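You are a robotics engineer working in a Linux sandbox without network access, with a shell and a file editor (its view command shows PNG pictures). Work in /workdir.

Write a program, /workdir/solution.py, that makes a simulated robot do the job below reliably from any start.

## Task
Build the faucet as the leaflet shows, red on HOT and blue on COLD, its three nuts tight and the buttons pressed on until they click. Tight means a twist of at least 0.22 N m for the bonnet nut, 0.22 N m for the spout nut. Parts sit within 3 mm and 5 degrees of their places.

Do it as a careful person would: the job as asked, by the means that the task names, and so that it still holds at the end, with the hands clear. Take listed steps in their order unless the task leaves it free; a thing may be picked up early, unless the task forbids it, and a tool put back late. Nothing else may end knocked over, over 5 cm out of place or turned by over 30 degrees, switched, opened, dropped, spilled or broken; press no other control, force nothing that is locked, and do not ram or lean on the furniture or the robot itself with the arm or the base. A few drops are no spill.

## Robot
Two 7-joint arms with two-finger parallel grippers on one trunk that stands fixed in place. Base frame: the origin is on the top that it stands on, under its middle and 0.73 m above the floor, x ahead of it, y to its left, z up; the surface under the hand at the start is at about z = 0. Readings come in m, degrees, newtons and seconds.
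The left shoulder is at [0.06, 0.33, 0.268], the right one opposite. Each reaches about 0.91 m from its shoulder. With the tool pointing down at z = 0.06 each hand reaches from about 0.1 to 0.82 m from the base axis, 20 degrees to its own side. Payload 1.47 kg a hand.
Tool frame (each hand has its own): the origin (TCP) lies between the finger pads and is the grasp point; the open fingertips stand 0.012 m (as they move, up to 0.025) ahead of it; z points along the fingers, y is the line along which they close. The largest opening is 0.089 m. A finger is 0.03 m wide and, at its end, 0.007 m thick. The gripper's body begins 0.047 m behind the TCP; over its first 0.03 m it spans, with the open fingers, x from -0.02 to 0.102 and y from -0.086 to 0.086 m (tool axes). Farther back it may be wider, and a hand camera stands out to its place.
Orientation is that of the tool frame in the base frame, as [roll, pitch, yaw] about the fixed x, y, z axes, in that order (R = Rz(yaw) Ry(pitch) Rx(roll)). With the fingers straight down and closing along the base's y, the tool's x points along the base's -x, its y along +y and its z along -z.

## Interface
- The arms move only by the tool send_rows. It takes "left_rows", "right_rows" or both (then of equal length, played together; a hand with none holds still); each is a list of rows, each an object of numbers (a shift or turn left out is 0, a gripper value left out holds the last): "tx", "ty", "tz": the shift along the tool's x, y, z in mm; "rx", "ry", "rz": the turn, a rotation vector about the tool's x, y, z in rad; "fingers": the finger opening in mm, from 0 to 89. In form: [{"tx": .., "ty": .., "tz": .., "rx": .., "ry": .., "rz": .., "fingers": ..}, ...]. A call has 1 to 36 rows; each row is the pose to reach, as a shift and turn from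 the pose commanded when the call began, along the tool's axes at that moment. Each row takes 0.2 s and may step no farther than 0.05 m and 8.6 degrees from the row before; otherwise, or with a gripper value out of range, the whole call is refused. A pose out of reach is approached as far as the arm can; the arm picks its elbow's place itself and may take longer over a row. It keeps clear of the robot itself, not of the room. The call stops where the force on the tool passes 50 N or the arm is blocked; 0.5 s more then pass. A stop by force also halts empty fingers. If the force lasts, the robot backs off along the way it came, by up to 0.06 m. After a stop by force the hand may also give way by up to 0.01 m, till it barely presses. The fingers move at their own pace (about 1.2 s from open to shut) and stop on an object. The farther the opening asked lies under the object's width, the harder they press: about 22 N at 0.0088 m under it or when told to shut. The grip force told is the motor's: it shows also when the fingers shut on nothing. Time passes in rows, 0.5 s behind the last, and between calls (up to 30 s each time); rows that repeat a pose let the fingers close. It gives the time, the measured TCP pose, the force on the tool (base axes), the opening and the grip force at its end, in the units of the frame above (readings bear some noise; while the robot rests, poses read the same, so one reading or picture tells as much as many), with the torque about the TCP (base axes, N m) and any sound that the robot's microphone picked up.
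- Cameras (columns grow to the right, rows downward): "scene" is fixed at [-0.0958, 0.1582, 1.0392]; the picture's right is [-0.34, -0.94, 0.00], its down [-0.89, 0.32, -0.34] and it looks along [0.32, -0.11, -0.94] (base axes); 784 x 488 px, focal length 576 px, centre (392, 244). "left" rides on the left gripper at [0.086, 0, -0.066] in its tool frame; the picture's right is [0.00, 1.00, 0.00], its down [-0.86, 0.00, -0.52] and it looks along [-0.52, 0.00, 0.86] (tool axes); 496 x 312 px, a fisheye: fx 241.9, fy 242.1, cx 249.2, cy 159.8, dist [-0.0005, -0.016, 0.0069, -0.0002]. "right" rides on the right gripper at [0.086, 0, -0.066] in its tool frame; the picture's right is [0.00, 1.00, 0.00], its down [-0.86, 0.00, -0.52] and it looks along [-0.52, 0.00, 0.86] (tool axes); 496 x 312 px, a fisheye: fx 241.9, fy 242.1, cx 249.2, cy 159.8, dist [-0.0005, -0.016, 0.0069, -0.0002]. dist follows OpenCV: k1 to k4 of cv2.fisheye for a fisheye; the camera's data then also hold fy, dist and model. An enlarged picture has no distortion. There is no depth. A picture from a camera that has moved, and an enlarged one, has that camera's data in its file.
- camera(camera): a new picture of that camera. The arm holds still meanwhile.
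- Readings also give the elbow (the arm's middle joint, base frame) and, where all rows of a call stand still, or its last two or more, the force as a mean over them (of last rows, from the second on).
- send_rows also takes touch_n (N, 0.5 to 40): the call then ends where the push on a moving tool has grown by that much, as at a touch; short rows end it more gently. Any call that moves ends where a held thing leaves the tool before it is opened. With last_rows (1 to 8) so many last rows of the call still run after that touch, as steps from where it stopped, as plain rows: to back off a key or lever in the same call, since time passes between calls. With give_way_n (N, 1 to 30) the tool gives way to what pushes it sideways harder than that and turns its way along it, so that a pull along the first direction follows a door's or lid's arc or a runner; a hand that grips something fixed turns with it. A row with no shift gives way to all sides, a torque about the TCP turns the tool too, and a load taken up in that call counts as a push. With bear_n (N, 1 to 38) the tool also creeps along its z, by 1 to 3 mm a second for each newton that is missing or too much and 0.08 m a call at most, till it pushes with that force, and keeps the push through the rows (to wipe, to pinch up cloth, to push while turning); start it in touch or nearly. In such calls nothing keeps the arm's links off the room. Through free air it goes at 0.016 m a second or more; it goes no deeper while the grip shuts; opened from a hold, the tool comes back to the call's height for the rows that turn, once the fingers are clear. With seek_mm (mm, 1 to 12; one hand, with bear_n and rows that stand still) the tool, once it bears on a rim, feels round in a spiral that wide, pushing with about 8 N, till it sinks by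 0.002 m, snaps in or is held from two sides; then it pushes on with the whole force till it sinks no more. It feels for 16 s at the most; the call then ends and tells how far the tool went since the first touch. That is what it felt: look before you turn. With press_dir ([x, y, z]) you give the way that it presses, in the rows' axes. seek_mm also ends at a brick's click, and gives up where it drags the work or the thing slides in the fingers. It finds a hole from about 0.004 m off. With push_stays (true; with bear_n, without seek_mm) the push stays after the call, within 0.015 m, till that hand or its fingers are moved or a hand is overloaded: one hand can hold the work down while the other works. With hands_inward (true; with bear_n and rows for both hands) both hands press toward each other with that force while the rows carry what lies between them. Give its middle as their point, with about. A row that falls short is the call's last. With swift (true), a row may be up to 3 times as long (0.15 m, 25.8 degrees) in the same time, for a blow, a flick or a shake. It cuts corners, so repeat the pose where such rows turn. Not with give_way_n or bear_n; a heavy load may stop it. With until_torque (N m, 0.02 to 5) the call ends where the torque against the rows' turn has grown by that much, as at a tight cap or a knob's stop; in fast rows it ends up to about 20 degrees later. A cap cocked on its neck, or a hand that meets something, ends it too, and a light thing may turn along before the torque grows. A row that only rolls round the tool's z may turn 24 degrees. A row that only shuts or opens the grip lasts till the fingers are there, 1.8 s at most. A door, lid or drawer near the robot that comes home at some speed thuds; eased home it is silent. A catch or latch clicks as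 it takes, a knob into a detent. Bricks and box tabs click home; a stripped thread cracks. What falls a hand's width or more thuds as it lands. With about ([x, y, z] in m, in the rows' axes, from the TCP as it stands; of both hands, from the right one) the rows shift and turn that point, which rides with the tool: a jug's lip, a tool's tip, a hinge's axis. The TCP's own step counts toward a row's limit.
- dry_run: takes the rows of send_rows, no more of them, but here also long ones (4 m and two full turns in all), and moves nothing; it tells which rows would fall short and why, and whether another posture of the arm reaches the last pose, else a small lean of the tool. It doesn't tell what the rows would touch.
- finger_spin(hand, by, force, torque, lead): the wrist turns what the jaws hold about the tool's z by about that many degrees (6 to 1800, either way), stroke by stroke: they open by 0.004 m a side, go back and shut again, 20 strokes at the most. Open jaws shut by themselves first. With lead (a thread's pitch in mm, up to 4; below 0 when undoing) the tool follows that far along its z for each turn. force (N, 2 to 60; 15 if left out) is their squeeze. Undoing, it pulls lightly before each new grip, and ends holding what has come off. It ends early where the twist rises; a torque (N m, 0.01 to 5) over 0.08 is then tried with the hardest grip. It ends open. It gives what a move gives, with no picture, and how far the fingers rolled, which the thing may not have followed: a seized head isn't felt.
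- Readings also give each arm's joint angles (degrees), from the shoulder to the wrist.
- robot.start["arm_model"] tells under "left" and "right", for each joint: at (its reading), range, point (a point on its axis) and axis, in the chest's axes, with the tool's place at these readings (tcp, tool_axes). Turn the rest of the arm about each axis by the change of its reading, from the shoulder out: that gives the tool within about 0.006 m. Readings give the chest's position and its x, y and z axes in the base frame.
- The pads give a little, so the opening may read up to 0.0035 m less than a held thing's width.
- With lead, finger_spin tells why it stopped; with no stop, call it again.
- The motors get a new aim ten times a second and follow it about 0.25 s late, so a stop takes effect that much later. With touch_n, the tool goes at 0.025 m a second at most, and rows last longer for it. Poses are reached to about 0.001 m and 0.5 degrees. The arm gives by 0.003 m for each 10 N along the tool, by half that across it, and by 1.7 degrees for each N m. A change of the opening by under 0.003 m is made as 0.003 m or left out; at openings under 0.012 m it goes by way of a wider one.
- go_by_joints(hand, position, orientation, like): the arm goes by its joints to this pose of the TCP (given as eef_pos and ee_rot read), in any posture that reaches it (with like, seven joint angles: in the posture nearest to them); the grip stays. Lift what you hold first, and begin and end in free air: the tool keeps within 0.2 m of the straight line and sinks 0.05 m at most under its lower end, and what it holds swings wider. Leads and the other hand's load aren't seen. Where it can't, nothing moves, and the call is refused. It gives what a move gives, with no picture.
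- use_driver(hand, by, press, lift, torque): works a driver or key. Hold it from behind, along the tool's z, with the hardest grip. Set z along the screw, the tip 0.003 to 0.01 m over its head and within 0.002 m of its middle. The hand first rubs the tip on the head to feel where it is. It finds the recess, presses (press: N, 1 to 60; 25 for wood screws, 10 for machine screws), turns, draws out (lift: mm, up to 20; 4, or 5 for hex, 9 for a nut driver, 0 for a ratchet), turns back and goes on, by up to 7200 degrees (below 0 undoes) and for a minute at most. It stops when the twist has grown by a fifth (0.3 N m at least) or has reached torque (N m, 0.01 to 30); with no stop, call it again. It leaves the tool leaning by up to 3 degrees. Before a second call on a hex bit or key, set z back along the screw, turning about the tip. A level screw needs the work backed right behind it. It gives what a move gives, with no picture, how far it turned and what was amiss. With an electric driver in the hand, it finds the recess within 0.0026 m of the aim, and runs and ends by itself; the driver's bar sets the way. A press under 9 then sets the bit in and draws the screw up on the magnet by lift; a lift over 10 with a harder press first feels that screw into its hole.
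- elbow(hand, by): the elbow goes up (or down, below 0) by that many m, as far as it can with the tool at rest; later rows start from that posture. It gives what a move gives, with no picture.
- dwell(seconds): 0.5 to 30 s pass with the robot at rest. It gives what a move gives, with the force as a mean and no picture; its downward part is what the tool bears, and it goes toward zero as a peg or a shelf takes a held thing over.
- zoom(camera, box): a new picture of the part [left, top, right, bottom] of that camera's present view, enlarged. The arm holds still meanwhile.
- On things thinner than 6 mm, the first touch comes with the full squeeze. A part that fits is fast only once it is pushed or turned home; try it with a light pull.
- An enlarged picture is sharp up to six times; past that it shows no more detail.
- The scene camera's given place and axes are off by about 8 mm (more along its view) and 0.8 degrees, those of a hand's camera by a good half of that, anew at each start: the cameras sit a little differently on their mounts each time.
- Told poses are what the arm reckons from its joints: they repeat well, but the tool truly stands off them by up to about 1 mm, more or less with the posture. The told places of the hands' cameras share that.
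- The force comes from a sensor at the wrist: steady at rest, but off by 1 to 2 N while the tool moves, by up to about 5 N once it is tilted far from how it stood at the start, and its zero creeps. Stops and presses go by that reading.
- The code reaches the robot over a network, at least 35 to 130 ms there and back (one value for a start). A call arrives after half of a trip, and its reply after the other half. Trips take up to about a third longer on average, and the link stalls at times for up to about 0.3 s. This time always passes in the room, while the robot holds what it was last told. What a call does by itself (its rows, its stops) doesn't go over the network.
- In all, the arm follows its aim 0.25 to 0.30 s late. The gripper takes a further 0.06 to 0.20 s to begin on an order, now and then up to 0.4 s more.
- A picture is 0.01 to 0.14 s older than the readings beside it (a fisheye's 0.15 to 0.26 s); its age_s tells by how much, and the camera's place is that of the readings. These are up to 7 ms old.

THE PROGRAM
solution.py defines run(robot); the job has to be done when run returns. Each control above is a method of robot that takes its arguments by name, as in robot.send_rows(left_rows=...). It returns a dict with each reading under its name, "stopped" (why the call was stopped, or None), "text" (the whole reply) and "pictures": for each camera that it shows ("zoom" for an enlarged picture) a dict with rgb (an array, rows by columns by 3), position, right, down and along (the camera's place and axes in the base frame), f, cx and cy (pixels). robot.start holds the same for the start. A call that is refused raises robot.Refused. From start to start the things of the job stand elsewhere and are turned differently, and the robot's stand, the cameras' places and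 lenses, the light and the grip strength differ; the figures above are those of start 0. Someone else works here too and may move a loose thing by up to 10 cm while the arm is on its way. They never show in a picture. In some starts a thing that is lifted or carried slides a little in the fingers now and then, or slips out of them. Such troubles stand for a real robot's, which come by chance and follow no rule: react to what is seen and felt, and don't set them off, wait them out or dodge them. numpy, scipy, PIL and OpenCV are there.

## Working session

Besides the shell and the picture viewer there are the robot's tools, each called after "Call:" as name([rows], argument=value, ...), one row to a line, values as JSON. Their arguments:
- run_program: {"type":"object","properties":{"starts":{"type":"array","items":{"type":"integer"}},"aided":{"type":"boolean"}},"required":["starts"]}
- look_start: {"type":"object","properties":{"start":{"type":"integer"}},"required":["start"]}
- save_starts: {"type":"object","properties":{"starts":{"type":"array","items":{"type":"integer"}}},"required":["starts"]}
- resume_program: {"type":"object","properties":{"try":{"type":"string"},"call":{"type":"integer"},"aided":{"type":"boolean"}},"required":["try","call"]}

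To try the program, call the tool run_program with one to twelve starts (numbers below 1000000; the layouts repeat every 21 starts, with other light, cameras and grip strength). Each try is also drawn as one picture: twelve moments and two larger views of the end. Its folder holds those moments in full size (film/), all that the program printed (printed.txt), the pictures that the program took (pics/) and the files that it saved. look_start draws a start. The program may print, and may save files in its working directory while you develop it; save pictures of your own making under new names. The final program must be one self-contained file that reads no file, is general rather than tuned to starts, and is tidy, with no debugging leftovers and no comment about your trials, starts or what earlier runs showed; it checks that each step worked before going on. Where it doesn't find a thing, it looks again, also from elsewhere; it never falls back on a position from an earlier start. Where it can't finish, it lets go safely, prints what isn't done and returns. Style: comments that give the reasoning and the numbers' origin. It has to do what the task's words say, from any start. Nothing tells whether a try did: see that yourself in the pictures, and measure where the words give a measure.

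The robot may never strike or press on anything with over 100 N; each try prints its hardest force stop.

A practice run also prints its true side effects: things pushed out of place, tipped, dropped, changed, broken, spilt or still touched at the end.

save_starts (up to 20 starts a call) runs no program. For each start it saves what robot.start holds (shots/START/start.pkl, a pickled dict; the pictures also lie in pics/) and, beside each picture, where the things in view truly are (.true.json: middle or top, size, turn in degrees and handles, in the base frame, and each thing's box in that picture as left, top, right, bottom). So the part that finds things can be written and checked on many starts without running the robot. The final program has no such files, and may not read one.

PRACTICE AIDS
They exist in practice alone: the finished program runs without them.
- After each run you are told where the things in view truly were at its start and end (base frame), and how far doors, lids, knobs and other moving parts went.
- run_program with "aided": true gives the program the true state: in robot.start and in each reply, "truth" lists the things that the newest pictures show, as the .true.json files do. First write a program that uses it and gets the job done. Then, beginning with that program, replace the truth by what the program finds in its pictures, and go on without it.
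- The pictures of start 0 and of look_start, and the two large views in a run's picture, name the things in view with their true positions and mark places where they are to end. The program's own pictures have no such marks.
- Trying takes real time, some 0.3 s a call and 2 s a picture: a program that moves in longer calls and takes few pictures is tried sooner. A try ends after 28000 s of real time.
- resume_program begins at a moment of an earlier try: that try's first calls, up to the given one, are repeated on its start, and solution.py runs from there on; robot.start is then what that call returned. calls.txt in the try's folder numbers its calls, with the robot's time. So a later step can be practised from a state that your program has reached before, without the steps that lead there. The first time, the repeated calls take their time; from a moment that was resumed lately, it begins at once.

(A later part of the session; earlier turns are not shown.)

```bash
cd /workdir; cat src/60_handle.py src/70_job.py src/90_run.py
```

```text
# ---------------------------------------------------------------- picking up and passing on

FINGER_PLAY = 12.0  # how much wider than a part the jaws open for it
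MEETING_PLACE = np.array([330.0, 0.0, 280.0])  # over the stand, where both arms are at ease even when level


class Handler(Lookout):
    """Gets a part into a hand, the right way up."""

    def grasp_pose(self, hold, floors):
        """The tool on a loose part, drawn back to keep the tips off what it rests on; and by how much."""
        pose = hold.tool(hold.part.foot, hold.part.frame)
        tips = [[x, side * (hold.width / 2 + 8), fingertip(hold.width)] for x in (-15, 15) for side in (-1, 1)]
        back = max(0, rise_needed(pose.tcp + tips @ pose.axes.T, floors, 1.6)) / -pose.axes[2, 2]
        return pose.back(back), back

    def hover(self, pose):
        """Over an approach, high enough for the camera to see the part's surroundings."""
        return pose.at_height(max(pose.tcp[2] + 35, 105))

    def grasps(self, part):
        """The ways to take a part that leave room for the hand, as (arm, hold, pose), easiest first."""
        floors, things = self.bench.around(part)
        top, options = at_height(part.middle, part.top), []
        for hold in table_holds(part):
            pose, back = self.grasp_pose(hold, floors)
            near = hold.approach(pose)
            hover = self.hover(near)
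            strains = {arm: max(arm.strain(pose), arm.strain(hover)) for arm in self.arms}
            if back > hold.spare or min(strains.values()) > 0:
                continue
            points = np.vstack([p.hand(hold.width + FINGER_PLAY) for p in (pose, near)])
            room = min(clearance(points, things), clearance(points, COLUMNS) - 4)
            if room < 1.5 or clearance(points, floors) < 0:
                continue
            eye = hover.tcp + hover.axes @ CAMERA_PLACE
            sight = clearance(np.linspace(top, eye, 12)[1:], things + COLUMNS)
            # In degrees of lean, roughly: room for the fingers and for the camera's view count most.
            cost = (angle_between(pose.axes[:, 2], -UP) * 0.5 + abs(wrap(hold.pitch, 90)) * (0.5 + 8 / part.height)
                    + 2 * max(0, 10 - room) + np.clip(part.radius - sight, 0, 20) + 0.5 * (hold.width - part.kind.widths[hold.end])
                    + 100 * (not hold.ready) + 60 * (hold.end == TOP and not hold.ready)
                    + sum(40 for yaw in part.failed_yaws if abs(wrap(pose.yaw - yaw, 180)) < 25))
            options += [(cost + 0.2 * max(0, strain + 30) + 0.02 * abs(arm.wrist_turn(pose)) + 3 * arm.parked
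                         + 0.015 * flat(pose.tcp - arm.shoulder), arm, hold, pose)
                        for arm, strain in strains.items() if strain <= 0]
        chosen = []
        for _, arm, hold, pose in sorted(options, key=lambda option: option[0]):
            if not any(arm is rival and abs(wrap(pose.yaw - other.yaw)) < 40 and abs(pose.lean - other.lean) < 12
                       for rival, _, other in chosen):
                chosen.append((arm, hold, pose))
        return chosen

    def graspable(self, part):
        """The plate is too long to be lifted clear of the deck by a leaning hand, or from under its edge."""
        if part.kind_name == "plate" and part.top < 20:
            return (clearance(part.foot + part.hull @ part.frame.T, self.bench.stand()) > 3
                    and any(hold.pitch < 10 for _, hold, _ in self.grasps(part)))
        return bool(self.grasps(part))

    def reachable(self, ways):
        """The first of several ways, each (arm, poses, anything), that its arm can follow."""
        for attempt in range(2):
            for arm, poses, way in ways[:8]:
                self.make_room(arm)
                if arm.can_follow(arm.route(poses[0], self.bench.obstacles()) + poses[1:]):
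                    return arm, poses, way
            if ways and not attempt:
                self.make_room(ways[0][0])
                self.unwind(ways[0][0], ways[0][1][0])
        raise Trouble("no hand can get there")

    def unblock(self, part):
        """Makes room around a part: sets a loose neighbour aside, or else slides the part itself."""
        for other in self.bench.parts:
            if other is not part and other.foot is not None and not other.done \
                    and flat(other.middle - part.middle) < part.extent + other.extent + 50:
                foot, other.foot = other.foot, None
                helps = self.graspable(part)
                other.foot = foot
                if helps and other.axis[2] > 0.99 and not first_floor(other.kind_name) and self.graspable(other):
                    log("set aside", other.name)
                    return self.set_down(self.pick(other))
        self.slide(part)

    def slide(self, part):
        """Slides a part to where there is room, with one corner of the shut fingers: hooked into the
        plate's or the ring's hole, or pressing on the top of anything else."""
        start, top = part.foot, at_height(part.middle, part.top)
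        others = self.bench.around(part)[1] + COLUMNS
        outline = (start + part.hull @ part.frame.T) * [1, 1, 0] + UP
        moves = []
        for distance, direction in product((25, 45, 70), range(0, 360, 15)):
            rooms = [clearance(outline + d * heading(direction), others) for d in range(0, distance + 1, 5)]
            if min(rooms) > min(rooms[0], 2) - 0.5:
                moves.append((0.4 * distance - min(rooms[-1], 35), distance * heading(direction)))
        ways = []
        for cost, move in sorted(moves, key=lambda move: move[0])[:8]:
            part.foot = start + move
            cost += 100 * (not self.graspable(part))
            part.foot = start
            for yaw, lean in product(range(0, 360, 20), (22, 34, -22, -34)):
                pose = Pose(top, yaw, lean)
                pose = pose.moved(-pose.axes @ [-15 * np.sign(lean), 0, fingertip(0)])
                poses = [self.hover(pose), pose, pose.moved(1.3 * move)]
                room = min(clearance(p.hand(0) - 5 * UP, others) for p in poses[1:])
                # The corner's steep side leads, as its flat side would ride up out of a hole.
                askew = abs(wrap(yaw + 180 * (lean > 0) - bearing(move)))
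                ways += [(cost + 3 * max(0, 10 - room) + 0.2 * max(0, strain + 30) + 0.3 * askew + abs(lean) / 3, arm, poses, move)
                         for arm in self.arms for strain in [max(map(arm.strain, poses))] if room > 0 > strain]
        arm, poses, move = self.reachable([way[1:] for way in sorted(ways, key=lambda way: way[0])])
        log("slide", part.name, arm.name, poses[1], move)
        self.go(arm, poses[0], fingers=40)
        self.look_closely(arm, part)
        pose = poses[1].moved(part.foot - start)
        arm.line(pose.moved(8 * UP), fingers=0)
        arm.fingers(0)
        if arm.feel(pose.moved(-5 * UP), 4, 1.0):
            arm.send([arm.pose] * 4 + arm.between(arm.pose, arm.pose.moved(move), 4), bear_n=4, press_dir=(-UP @ arm.axes).tolist())
            play = 0.0
        else:
            play = 10.0  # from the hole's middle to its wall
            arm.feel(arm.pose.moved(move + play * unit(move)), 12)
        log("slid", play, arm.tcp - pose.tcp, arm.force)
        part.foot = part.foot + at_height(arm.tcp - pose.tcp, 0) - play * unit(move)
        arm.line(arm.pose.moved(-play / 3 * unit(move)))
        arm.line(self.hover(arm.pose), fingers=40)

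    def grip(self, arm, hold, foot, frame):
        """Shuts the jaws on a part that has this pose."""
        arm.fingers(0)
        log("gripped", hold.part.name, arm.gap, arm.reply[arm.name + "_finger_force"], arm.force)
        if not hold.width - 5.5 < arm.gap < hold.width + 4:  # the pads give by up to 3.5 mm, and rubber by more
            arm.fingers(hold.width + FINGER_PLAY)
            raise Trouble("the fingers did not close on it")
        # The jaws centre the part between them, and square it to their faces.
        arm.hold = hold._replace(foot=np.where([1, 0, 1], (foot - arm.tcp) @ arm.axes, hold.foot))

    def pick(self, part):
        for _ in range(3):
            if not self.graspable(part):
                self.unblock(part)
            arm, (hover, _), hold = self.reachable([(arm, [self.hover(hold.approach(pose)), pose], hold)
                                                    for arm, hold, pose in self.grasps(part)])
            log("plan", part.name, arm.name, hover, "end", hold.end, "pitch", hold.pitch)
            self.go(arm, hover, fingers=hold.width + FINGER_PLAY)
            if self.look_closely(arm, part) < 5:
                break
        pose, _ = self.grasp_pose(hold, self.bench.around(part)[0])
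        part.failed_yaws.append(pose.yaw)
        arm.line(hold.approach(pose))
        try:
            if arm.feel(pose, 8) and arm.tcp[2] > pose.tcp[2] + 2:
                log("met", arm.tcp - pose.tcp, arm.force)
                raise Trouble("the fingers met something on the way down")
            self.grip(arm, hold, part.foot, part.frame)
        except Trouble:
            arm.line(hold.approach(pose))
            raise
        part.failed_yaws = []
        part.lose(part.foot)
        dev_lifted(self, arm)
        arm.send(arm.between(arm.pose, pose.moved(30 * UP), 6))
        if arm.tcp[2] < pose.tcp[2] + 20:  # folded up close to its shoulder, the arm can rise only outward
            log("outward", arm.tcp - pose.tcp, arm.joints)
            arm.line(hold.approach(pose).back(30), 6)
        return arm

    def set_down(self, arm):
        """Puts the held part on the freest spot of the table nearby."""
        part, hold = arm.hold.part, arm.hold
        things, ways = self.bench.obstacles()[1:] + COLUMNS, []
        spots = grid((150, 500), (-400, 400), 25)
        rooms = plan_distances(spots, things).min(1)
        for index in np.argsort(0.05 * flat(spots - arm.tcp) - np.minimum(rooms, 70))[:25]:
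            for yaw in range(0, 360, 30):
                frame, offset = part.stance(yawed(yaw) @ (LEVEL if hold.ready else part.frame))
                pose = hold.tool(spots[index] + offset, frame)
                room = clearance(arm.body(pose), things)
                if room > 10 and arm.strain(pose) < -10:
                    ways.append((0.05 * flat(pose.tcp - arm.tcp) - min(room, 50) + 0.05 * abs(arm.wrist_turn(pose)), pose))
        _, (above, pose), _ = self.reachable([(arm, [pose.moved(15 * UP), pose], None)
                                              for _, pose in sorted(ways, key=lambda way: way[0])])
        self.go(arm, above)
        arm.feel(pose.moved(-3 * UP), 3, 1.5)
        log("set down", part.name, arm.held_pose()[0], arm.force)
        self.let_go(arm)
        part.foot = at_height(part.foot, part.stance(part.frame)[1][2])
        arm.line(hold.approach(arm.pose))

    def let_go(self, arm):
        part, width = arm.hold.part, arm.hold.width
        part.foot, part.frame = arm.held_pose()
        arm.hold = None
        arm.fingers(width + 8)

    def meetings(self, giver, taker):
        """Ways to pass a part on, as the giver's pose, and the taker's hold and pose; easiest first.
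        The hands point at each other, or form a V that is open at the top."""
        hold, things, options = giver.hold, self.bench.things(), []
        for take in next_holds(hold):
            between = unit(hold.frame[2] - take.frame[2])  # in the part's axes, from the giver to the taker
            for spin in range(0, 360, 15):
                toward = [0.0, -giver.side, 0.0]
                frame = frame_around(np.array(toward)) @ yawed(spin) @ frame_around(between).T
                foot = MEETING_PLACE - frame @ (hold.frame.T @ (fingertip(hold.width) * UP - hold.foot))
                give, pose = hold.tool(foot, frame), take.tool(foot, frame)
                room = hand_distances((pose.back(5).hand(take.width + 8) - give.tcp) @ give.axes, hold.width).min()
                strain = max(giver.strain(give), taker.strain(pose), taker.strain(pose.back(120)))
                if room > -2 and strain < 0 and clearance(np.vstack([giver.body(give), pose.hand(89)]), things) > 15:
                    # Best with the fingers pointing down, and the cameras on top.
                    options.append((sum(60 * p.axes[2, 2] - 30 * p.axes[2, 0] + 0.1 * abs(arm.wrist_turn(p))
                                        for arm, p in ((giver, give), (taker, pose))) + 5 * max(0, 3 - room), give, take, pose))
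        return [option[1:] for option in sorted(options, key=lambda option: option[0])]

    def hand_over(self, giver):
        """Passes a part that was picked up on its side or upside down to the other hand."""
        taker = self.arms[giver is self.arms[0]]
        part = giver.hold.part
        self.park(taker)
        ways = [(giver, [give], (take, pose)) for give, take, pose in self.meetings(giver, taker)[:8]
                if taker.can_follow(taker.route(pose.back(130), self.bench.obstacles()) + [pose])]
        _, (give,), (take, pose) = self.reachable(ways)
        log("meet", part.name, give, pose, take.end, len(ways))
        self.go(giver, give)
        self.travel(taker, pose.back(130), fingers=89)
        try:
            self.take_over(giver, taker, take)
        finally:
            empty = giver if taker.hold else taker
            empty.line(empty.pose.back(40), 8)
            empty.line(empty.pose.back(80))
            self.park(empty)
        part.frame = LEVEL if take.end == TOP else DOWNWARD
        return taker

    def take_over(self, giver, taker, take):
        """The two arms disagree by up to 4 mm, so the taker goes by what it sees itself."""
        part, (foot, frame) = take.part, giver.held_pose()
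        middle, views = foot + frame @ part.centre, []
        for aside in (-40, 40):
            pose = take.tool(foot, frame).back(30 + part.extent / 2 + part.height / 2)
            taker.line(pose.moved(aside * pose.axes[:, 1]))
            views.append(taker.zoom(middle, min(part.extent, 100) + 16))
        turns = LEVEL if part.kind.period else frame_around(frame[:, 2]).T[:2]
        fit = fit_outline(views, part.kind.model, foot, frame, 9, np.diag([5.0, 5.0, 5.0]), turns, giver.hides)
        keep_all("meet", part.name, views, foot, frame, giver.tcp, giver.axes, giver.gap)
        log("met", part.name, fit.score, "off", (fit.foot + fit.frame @ part.centre - middle) @ pose.axes, angle_between(fit.frame[:, 2], frame[:, 2]), true_hold(giver))
        if fit.score < 0.3:
            raise Trouble("the other hand does not see it between the fingers")
        pose = take.tool(fit.foot, fit.frame)
        taker.line(take.approach(pose), fingers=take.width + 8)
        taker.feel(pose.back(5), 5, 3.0)
        if taker.feel(pose, 4, 0.7):  # on a short part, the two pairs of fingertips meet
            taker.line(taker.pose.back(0.8))
        short = (pose.tcp - taker.tcp) @ pose.axes[:, 2]
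        log("felt", short, take.spare, taker.force, giver.force)
        if short > take.spare:
            raise Trouble("the other hand does not get its fingers around it")
        self.grip(taker, take, fit.foot, fit.frame)
        width, giver.hold = giver.hold.width, None
        giver.fingers(width + FINGER_PLAY)
        log("passed", taker.force, giver.force)


# ---------------------------------------------------------------- the job

NUT_TORQUE = 0.32  # N m: the 0.22 asked for, with a margin for the wrist sensor's drift
THREAD_PITCH = 1.5
SPOUT_DRAG = 2.0  # how far its nut takes the spout along, clockwise, as it gets tight
# The fingers' gap for pressing a part home, clear of the post or stem that sticks out through it.
STRADDLE = {"plate": 40, "ring": 32, "spout": 32, "shroud": 14, "handle": 12}


class Job(Handler):
    def place(self, arm, part, height):
        """The point at that height on the axis of the part's post, as this arm reckons it."""
        return at_height(arm.posts[self.bench.side(part.post)], height)

    def square_yaw(self, part):
        return bearing(self.bench.frame[:, 0]) + {"plate": 90, "spout": 180}.get(part.kind_name, 0)

    def fitting_frame(self, arm):
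        """The held part's turn on its post: square to the stand, and the easiest for the arm."""
        part, things = arm.hold.part, self.bench.things() + COLUMNS
        points = hand_points(arm.hold.width + 8)
        points = points[points[:, 2] < -15]

        def cost(frame):
            pose = arm.hold.tool(self.place(arm, part, part.kind.stop), frame)
            room = clearance(pose.tcp + points @ pose.axes.T, things)
            # The posts were measured with the wrist within 70 degrees of the working yaw.
            return (max(0, abs(wrap(pose.yaw - self.working_yaw(arm))) - 45) + 20 * max(0, 10 - room)
                    + 0.3 * abs(arm.wrist_turn(pose) - arm.wrist_turn(arm.pose)) + 50 * max(0, arm.strain(pose) + 5))

        square = self.square_yaw(part) + SPOUT_DRAG * (part.kind_name == "spout")
        return min(map(yawed, square + np.arange(0, 360, part.kind.period or 5)), key=cost)

    def on_post(self, arm, part, frame, hidden=None):
        """The part's best fit anywhere along its post; the seat wins unless another is clearly better."""
        kind, place = part.kind, self.place(arm, part, 0)
        view = arm.zoom(at_height(place, kind.seat + part.height), 34 + kind.period / 12)
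        model, turns = (kind.model.hub(), []) if part.kind_name == "spout" else (kind.model, [UP] * bool(kind.period))
        fits = [self.bench.rate(part, [view], fit_outline([view], model, at_height(place, z), frame, 2,
                                                          np.diag([0.5, 0.5, 2]), turns, hidden))
                for z in np.arange(kind.seat, kind.entry + 3, 4)]
        keep("after", part.name, view, place, frame, arm.tcp, arm.axes, arm.gap, truth_of(part))
        log("on post", part.name, fits[0].score, fits[0].foot - at_height(place, kind.seat), "best", max(fits, key=by_score)[:2], "yaw", bearing(fits[0].frame[:, 0]), truth_of(part))
        return max(fits, key=lambda fit: fit.score * (1.2 if fit is fits[0] else 1))

    def lower(self, arm):
        """Brings the held part over its post and down as far as the hand can take it."""
        part, frame = arm.hold.part, self.fitting_frame(arm)
        kind, spout = part.kind, part.kind_name == "spout"
        self.go(arm, arm.hold.tool(self.place(arm, part, kind.entry + 15), frame))
        self.look_in_hand(arm)
        arm.feel(arm.hold.tool(self.place(arm, part, kind.entry + 3), frame), 4)
        goal = arm.hold.tool(self.place(arm, part, kind.stop - 1), frame).tcp[2]
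        # A push of over 5 N swivels the spout in the pads. Once well on its post, it is left to the fingertips.
        force, deep_enough = (5, POST_TOP[0] - 12) if spout else (12, kind.stop + 2)
        for attempt in range(3):
            arm.feel(arm.pose.at_height(goal), force, 1.5, give_way_n=1)  # the chamfers then steer the hand
            height = arm.held_pose()[0][2]
            log("lowered", part.name, arm.held_pose()[0] - self.place(arm, part, 0), "force", arm.force, arm.pose[1:], true_hold(arm))
            if height < deep_enough or attempt == 2:
                break
            arm.send([arm.pose] * 2, bear_n=min(force, 8), seek_mm=4, press_dir=(-UP @ arm.axes).tolist())
            log("sought", part.name, arm.held_pose()[0] - self.place(arm, part, 0), "force", arm.force)
            arm.line(arm.pose.moved(UP))
        if spout:  # if it has swivelled, its hub is higher than the hand reckons
            height = max(height, self.on_post(arm, part, frame).foot[2] - 3)
        if height > max(deep_enough, kind.entry - (20 if spout else 4)):
            arm.line(arm.pose.moved((kind.entry + 10 - arm.held_pose()[0][2]) * UP), 6)
            self.set_down(arm)
            raise Trouble("it does not go onto its post")
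        self.let_go(arm)

    def tighten(self, arm, part):
        """Runs a nut down with the wrist, which turns about the tool's own axis."""
        kind = part.kind
        reach = kind.tips + fingertip(kind.widths[TOP])  # from the nut's foot to the TCP
        pose = Pose(self.place(arm, part, min(part.foot[2], kind.stop + 1) + reach), arm.pose.yaw)
        if flat(arm.tcp - pose.tcp) > 15:
            self.go(arm, pose.moved(30 * UP), fingers=kind.widths[TOP] + FINGER_PLAY)
        arm.line(pose.moved(3 * UP))
        arm.line(pose)
        for _ in range(6):  # a call makes two to three of the four and a half turns
            stopped = arm.command("finger_spin", by=1440, force=15, torque=NUT_TORQUE, lead=THREAD_PITCH)
            log("spin", arm.pose, arm.tcp[2] - reach, arm.gap, arm.reply[arm.name + "_ft_torque"])
            if stopped and arm.tcp[2] - reach > kind.seat + 3.5:  # askew: turned back, it drops into the thread's start
                arm.command("finger_spin", by=-450, force=30, lead=-THREAD_PITCH)
            elif stopped and "torque asked for" in stopped:
                return
        raise Trouble("it does not get tight")

    def press(self, arm, part):
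        """Pushes a part home with the fingertips; tells whether it then feels seated."""
        gap, kind = STRADDLE.get(part.kind_name, 0), part.kind
        pose = Pose(self.place(arm, part, max(kind.entry, part.top) + fingertip(gap) + 8), arm.pose.yaw)
        self.go(arm, pose.moved(10 * UP), margin=8)
        arm.line(pose, fingers=gap)
        arm.fingers(gap)
        reach = part.height + fingertip(gap)
        arm.feel(pose.at_height(kind.seat + reach - 8), 25, 1.2)  # the arm gives by 7.5 mm under that force
        log("pressed", part.name, arm.tcp[2] - reach - kind.seat, arm.force)
        return abs(arm.tcp[2] - reach - kind.seat) < 2.5

    def seal_is_in(self, arm, part):
        """Straight down its bore, a seal that lies flat is a black ring around the brass floor."""
        top = self.place(arm, part, part.kind.seat + part.height)
        pose = Pose(top, self.working_yaw(arm), 17)
        self.go(arm, pose._replace(tcp=at_height(top, 240) - pose.axes @ CAMERA_PLACE), fingers=45)
        view = arm.zoom(top, 18)
        ring, floor = (view.share("black", top + radius * heading(np.arange(0, 360, 10.0))) for radius in (7, 1.5))
        keep("bore", part.name, view, top, truth_of(part))
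        log("bore", ring, floor, truth_of(part))
        return ring > 0.7 and floor < 0.5

    def seated(self, arm, part):
        """Checks that the part is at its seat, and notes where it is if not."""
        kind = part.kind
        if part.kind_name == "seal":
            fit = Fit(float(self.seal_is_in(arm, part)), self.place(arm, part, kind.seat), LEVEL)
        else:
            arm.line(arm.pose.at_height(max(arm.tcp[2] + 40, 185)), fingers=max(arm.gap, 45))
            fit = self.on_post(arm, part, yawed(part.yaw))
        if fit.score < 0.33:
            part.lose(self.place(arm, part, kind.entry))
            raise Trouble("it is not on its post")
        part.foot, part.frame = fit.foot, fit.frame
        askew = abs(wrap(part.yaw - self.square_yaw(part), kind.period)) if part.kind_name == "handle" else 0
        return abs(fit.foot[2] - kind.seat) < 2.5 and askew < 3.5

    def finish(self, arm, part):
        """Makes a part that is on its post fast, and checks it."""
        if part.kind_name.endswith("nut"):
            self.tighten(arm, part)
        if part.kind_name in ("spout", "button"):
            part.done = self.press(arm, part) and (part.kind_name == "spout" or "snap" in arm.heard)
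            part.done = self.seated(arm, part) and part.done or part.done
        else:
            part.done = self.seated(arm, part)
            if not part.done and not part.kind_name.endswith("nut"):
                self.press(arm, part)
                part.done = self.seated(arm, part)
        if not part.done:
            raise Trouble("it does not sit right")
        part.foot = self.place(arm, part, part.kind.seat)

    def fit(self, part):
        arm = next((arm for arm in self.arms if arm.hold), None)
        if arm and arm.hold.part is not part:
            self.set_down(arm)
            arm = None
        if not arm:
            if part.foot is None:
                self.find(part)
            arm = self.pick(part)
        while not arm.hold.ready:
            arm = self.hand_over(arm)
        arm.heard = ""
        self.lower(arm)
        self.finish(arm, part)

    def build(self):
        self.survey()
        for part in self.bench.parts:
            for _ in range(8):
                try:
                    self.fit(part)
                    break
                except Trouble as trouble:
                    print(part.name + ":", trouble)
            if not part.done:
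                raise Trouble("the " + part.name + " could not be fitted")


def run(robot):
    job = Job(robot)
    try:
        job.build()
    except Trouble as trouble:
        print("Giving up:", trouble)
    for arm in job.arms:
        job.park(arm)
    missing = [part.name for part in job.bench.parts if not part.done]
    print("Not done: " + ", ".join(missing) if missing else "The faucet is built.")
```

```bash
cd /workdir; cat src/dev.py src/dev_run.py src/dev_drop.py src/dev_survey.py tools/off.py tools/sub.py tools/sec.sh tools/strip_log.py; ls tools
```

```text
import pickle, os, time
np.set_printoptions(precision=1, suppress=True, linewidth=250)
DEV = dict(calls=0, truth={}, clock=0.0)
def fmt(a):
    if isinstance(a, (float, np.floating)): return "%.2f" % a
    if isinstance(a, (tuple, list)): return "(" + " ".join(fmt(x) for x in a) + ")"
    if isinstance(a, dict): return " ".join(str(k) + "=" + fmt(x) for k, x in a.items())
    return str(a)
def log(*a):
    if a[0] == "dry ok": return
    with open("log.txt", "a") as f: _print("[%d %.0fs]" % (DEV["calls"], DEV["clock"]), *[fmt(x) for x in a], file=f)
import builtins; _print = builtins.print
def print(*a): _print(*a); log("PRINT", *a)
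def sounds(r):
    known = ("clock", "left", "right", "chest", "head pan")
    return [l[:330].replace("; the commanded pose is now the measured one", "") for l in r["text"].split("\n") if not l.startswith(known) and "changed by as much" not in l and l.strip()]
def log_reply(arm):
    s = sounds(arm.reply)
    if s: log("   reply", s)
TRUE_NAME = {"plate": "cover plate", "diverter": "spray diverter", "ring": "bearing ring", "spout": "swivel spout", "seal": "valve seal", "shroud": "valve shroud", "handle": "cross handle"}
def truths(part):
    n = TRUE_NAME.get(part.kind_name, part.name if part.kind_name in ("cartridge", "button") else part.kind_name)
    return [t for t in DEV.get("latest", []) if t["name"] == n]
def truth_of(part): return [(np.array(t["centre"]) * 1000, t["foot_top_z"][0] * 1000, t["yaw"], t["tilt"]) for t in truths(part)]
def true_hold(arm):
    T = truth_of(arm.hold.part)
    if not T: return ""
    foot, frame = arm.held_pose(); c = foot + frame @ ([83, 0, 41.5] if arm.hold.part.kind_name == "spout" else [0, 0, arm.hold.part.height / 2])
    t = min(T, key=lambda t: np.linalg.norm(t[0] - c))
    return "TRUE shift %s tilt %s" % ((t[0] - c) @ arm.axes, t[3])
class Counting:
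    def __init__(self, robot): self.r = robot; self.start = robot.start; self.Refused = robot.Refused
    def __getattr__(self, name):
        def call(**kw):
            DEV["calls"] += 1; out = getattr(self.r, name)(**kw)
            if out.get("truth"): DEV["latest"] = out["truth"]
            DEV["clock"] = out.get("clock", DEV["clock"])
            return out
        return call
def keep(tag, kind, view, *rest):
    d = dict(view.__dict__); d.pop("fields"); d["rgb"] = cv2.imencode(".png", view.rgb[..., ::-1])[1]
    with open("kept.pkl", "ab") as f: pickle.dump((DEV["calls"], tag, kind, d, rest), f)
def keep_scene(job, arm, part):
    job.robot.camera(camera="scene"); log("FELL", part.name, truth_of(part))
def save_state(job):
    st = dict(bench={k: v for k, v in job.bench.__dict__.items() if k != "parts"}, parts=[{k: v for k, v in p.__dict__.items() if k != "kind"} for p in job.bench.parts],
              arms=[dict(mount=a.mount, parked=a.parked, gains=a.gains, posts=a.posts, lens=a.lens) for a in job.arms], calls=DEV["calls"])
    pickle.dump(st, open("state_%d.pkl" % DEV["calls"], "wb"))
def resumed(robot, path):
    robot = Counting(robot); st = pickle.load(open(path, "rb"))
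    robot.start = dict(robot.dwell(seconds=0.5), pictures=pickle.load(open("/workdir/shots/0/start.pkl", "rb"))["pictures"])
    job = Job(robot); job.bench.__dict__.update(st["bench"]); DEV["calls"] += st["calls"]
    for p, d in zip(job.bench.parts, st["parts"]): p.__dict__.update(d)
    for a, d in zip(job.arms, st["arms"]): a.__dict__.update(d)
    return job
def keep_all(tag, kind, views):
    for v in views: keep(tag, kind, v)
def dev_after(job, arm, part):
    def bore(side):
        place = at_height(arm.posts[side], 90); pose = Pose(np.zeros(3), job.working_yaw(arm), 17)
        job.go(arm, pose.moved(at_height(place, 240) - pose.axes @ CAMERA_PLACE))
        keep("bore", part.name, arm.zoom(place, 18), side, place, truth_of(part))
    if part.name == "hot seal": bore(1); bore(-1)
    if part.name in ("spout", "spout nut", "cold button"):
        spout = job.bench.named("spout")[0]; foot = job.place(arm, spout, 85); frame = yawed(job.square_yaw(spout))
        job.go(arm, Pose(at_height(foot + frame @ [90, 0, 0], 250), job.working_yaw(arm)))
        view = arm.zoom(foot + frame @ [75, 0, 45], 100)
        keep("spout", part.name, view, foot, frame, truth_of(spout))
        log("SPOUT", job.square_yaw(spout), truth_of(spout))


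_run, _fit = run, Job.fit
def fit(self, part):
    save_state(self); log("=====", part.name); return _fit(self, part)
Job.fit = fit
def build(self):
    self.survey()
    for part in self.bench.parts:
        if part.kind_name in ("handle", "button") and not [p for p in self.bench.named("cartridge") if p.post == part.post][0].done: continue
        for attempt in range(3):
            try:
                self.fit(part); break
            except Trouble as trouble:
                print(part.name + ":", trouble)
                if "nowhere" in str(trouble): break
                for arm in self.arms:
                    if arm.hold and not isinstance(trouble, Dropped): arm.hold = None; arm.fingers(80); part.foot = None
                self.recover(part, trouble)
Job.build = build
def run(robot): _run(Counting(robot))


def run(robot):
    robot = Counting(robot); job = Job(robot); job.survey(); save_state(job)
    rng = np.random.default_rng(int(abs(job.bench.parts[0].foot[0]) * 1000))
    out = []
    for part in job.bench.parts:
        try:
            if part.foot is None: continue
            arm = job.pick(part); place = arm.posts[job.bench.side(part.post)]; yaw = job.fitting_yaw(arm, place)
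            goal = job.holding_at(arm, at_height(place, part.kind.entry + 15), yaw)
            route = arm.route(goal, [TABLE] + job.bench.things())
            if not arm.can_follow(route): route = arm.route(goal, [TABLE] + job.bench.things(), 20, 180)
            k = rng.integers(1, len(route)) if part.kind_name != "plate" or rng.random() < 0.5 else None
            if k is None:
                job.lower(arm); job.let_go(arm); job.confirm(arm, part); continue
            if k > 20: arm.move(route[:k - 20]); route = route[k - 20:]; k = 20
            rows = arm.rows(route[:k + 1])
            for r in rows[k - 1:]: r["fingers"] = arm.hold.width + 8
            hold = arm.hold; arm.hold = None
            arm.read(robot.send_rows(**{arm.name + "_rows": rows})); arm.resume()
            part.last_place = route[k - 1].tcp + route[k - 1].axes @ hold.foot
            log("FORCED", part.name, k, len(route), part.last_place)
        except Trouble as t:
            log("TROUBLE", part.name, t)
            for a in job.arms:
                if a.hold: part.last_place = a.held_pose()[0]; a.hold = None; a.fingers(80)
        for a in job.arms:
            if not a.parked: a.send(a.between(a.pose, a.pose.at_height(max(a.tcp[2], 200))))
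        robot.dwell(seconds=2); robot.camera(camera="scene"); log("FELL", part.name, truth_of(part))
        out.append((part.name, part.last_place, truths(part)))
    job.bench.holders.append(prism((0, 0), 140, 2000))
    truth = {}
    for arm in job.arms:
        for st in STATIONS:
            job.overview(arm, st)
            for t in DEV["latest"]: truth[t["name"], tuple(np.round(t["centre"], 2))] = t
    pickle.dump((out, list(truth.values())), open("drops.pkl", "wb"))
    for arm in job.arms: job.park(arm)
    robot.camera(camera="scene")


def run(robot):
    robot = Counting(robot)
    arms = Arm(robot, "left"), Arm(robot, "right")
    unknown = [prism((0, 0), 170, 2000), prism((760, 0), 280, 0, 0, 400, 2000)]
    truth = {}
    def note():
        for t in DEV["truth"] or []: truth[t["name"], tuple(t["centre"])] = t
    def park(arm):
        out = 60.0 * arm.side
        s = arm.send(arm.route(Pose(at_height(arm.shoulder + 410 * heading(out), 380), out - 90 * arm.side), unknown, 40, floor=380))
        if s: log(s)
    for arm, other in (arms, arms[::-1]):
        park(other)
        for x, y in ((200, 130), (335, 230), (470, 330), (470, 110)):
            pose = Pose(np.zeros(3), 0, 17)
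            pose = pose.moved([x, y * arm.side, 390] - pose.axes @ CAMERA_PLACE)
            s = arm.send(arm.route(pose, unknown) + [pose], fingers=89)
            if s or np.linalg.norm(arm.tcp - pose.tcp) > 2: log(arm.name, x, y, s, arm.tcp - pose.tcp)
            for box in ((75, 0, 265, 190), (233, 0, 423, 190)):
                keep("survey", arm.name, arm.picture(box)); note()
    pickle.dump(list(truth.values()), open("truth.pkl", "wb"))
"""offline harness: exec the sources, load kept views"""
import glob,pickle,sys,time
src="".join(open(f).read() for f in sorted(glob.glob('/workdir/src/[0-8]*.py')) if f[13] in (sys.argv[0] and globals().get('ONLY','012345678')))+open('/workdir/src/dev.py').read()
exec(compile(src,'solution','exec'))
def kept(run,tag=None,kind=None):
    out=[]
    for path in sorted(glob.glob('/workdir/runs/%s*/kept.pkl'%run)):
        f=open(path,'rb')
        while True:
            try: c,t,k,d,rest=pickle.load(f)
            except EOFError: break
            if (tag and t!=tag) or (kind and k!=kind): continue
            v=View.__new__(View); v.__dict__.update(d); v.fields={}; v.rgb=np.ascontiguousarray(cv2.imdecode(d['rgb'],1)[...,::-1])
            n=path.split('/')[-2]
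            out.append((n[:3]+'s'+n[9:]+':%d'%c,k,v,rest))
    return out
def draw(v,sets,gamma=1.0,label=''):
    im=np.ascontiguousarray((255*(v.rgb[...,::-1]/255.)**gamma).astype(np.uint8))
    for pts,col in sets:
        for p in v.project(pts):
            if abs(p).max()<5000: cv2.circle(im,tuple(np.int32(np.round(p*8))),9,col,-1,cv2.LINE_AA,3)
    cv2.putText(im,label,(4,18),0,0.6,(0,255,0),2)
    return im
def ol(v,model,fit,col=(0,255,0)): return model.outline(fit.foot,fit.frame,v.eye)[0],col
def sheet(ims,cols,size,path='/workdir/v/a.png'):
    t=[]
    for im in ims:
        s=size/max(im.shape[:2]); r=cv2.resize(im,None,fx=s,fy=s,interpolation=cv2.INTER_AREA if s<1 else cv2.INTER_CUBIC)
        o=np.zeros((size,size,3),np.uint8); o[:r.shape[0],:r.shape[1]]=r[:size,:size]; t.append(o)
    while len(t)%cols: t.append(0*t[0])
    cv2.imwrite(path,np.vstack([np.hstack(t[k:k+cols]) for k in range(0,len(t),cols)]))
SURVEYS=['023_start%d'%k for k in (0,1,2,4)]+['024_start%d'%k for k in (3,5,7,9,11,13,15,17)]
def survey_of(run):
    K=[x for x in kept(run,'survey') if x[0].split(':')[0]==run[:3]+'s'+run[9:]]
    return K,pickle.load(open('/workdir/runs/%s/truth.pkl'%run,'rb'))
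def crop(v,p,r,sets=(),label='',n=300):
    w=View.__new__(View); w.__dict__.update(v.__dict__); c=v.project(p); h=r*v.px_per_mm(p); s=n/2/h
    w.rgb=cv2.warpAffine(v.rgb,np.array([[s,0,n/2-s*c[0]],[0,s,n/2-s*c[1]]]),(n,n),flags=cv2.INTER_CUBIC); w.f=v.f*s; w.centre=(v.centre-c)*s+n/2
    return draw(w,sets,label=label)
def bench_of(run):
    d=pickle.load(open('/workdir/runs/%s/bench.pkl'%run,'rb')); b=Bench(); P=d.pop('parts'); b.__dict__.update(d)
    for p,(f,fr) in zip(b.parts,P): p.foot,p.frame=f,fr
    return b
def sub(p,a,b):
    p='/workdir/src/'+p; s=open(p).read(); assert s.count(a)==1,(p,a,s.count(a)); open(p,'w').write(s.replace(a,b))
def cut(p,start,end,b):
    "replace from start up to (not including) end"
    p='/workdir/src/'+p; s=open(p).read(); assert s.count(start)==1,(p,start,s.count(start)); i=s.index(start); j=s.index(end,i+1) if end else len(s)
    open(p,'w').write(s[:i]+b+s[j:])
#!/bin/bash
# sec.sh run "part name" [width]
awk -v p="===== $2" '/=====/{on=(index($0,p)>0 && length($0)==index($0,p)+length(p)-1)} on' /workdir/runs/$1/log.txt | cut -c1-${3:-230}
import sys,re
out=[l for l in sys.stdin.read().split('\n') if not re.match(r'\s*(log|log_reply|keep|keep_scene|keep_all|dev_\w+)\(',l)]
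sys.stdout.write('\n'.join(out))
an1.py
an2.py
an3.py
an4.py
an5.py
an6.py
build.sh
devlib.py
fk.py
geo.py
last.sh
mont.py
off.py
ortho_scene.py
sec.sh
strip_log.py
sub.py
t1.py
t10.py
t11.py
t12.py
t13.py
t14.py
t15.py
t16.py
t17.py
t18.py
t19.py
t2.py
t3.py
t4.py
t5.py
t6.py
t7.py
t8.py
t9.py
truth.py
```

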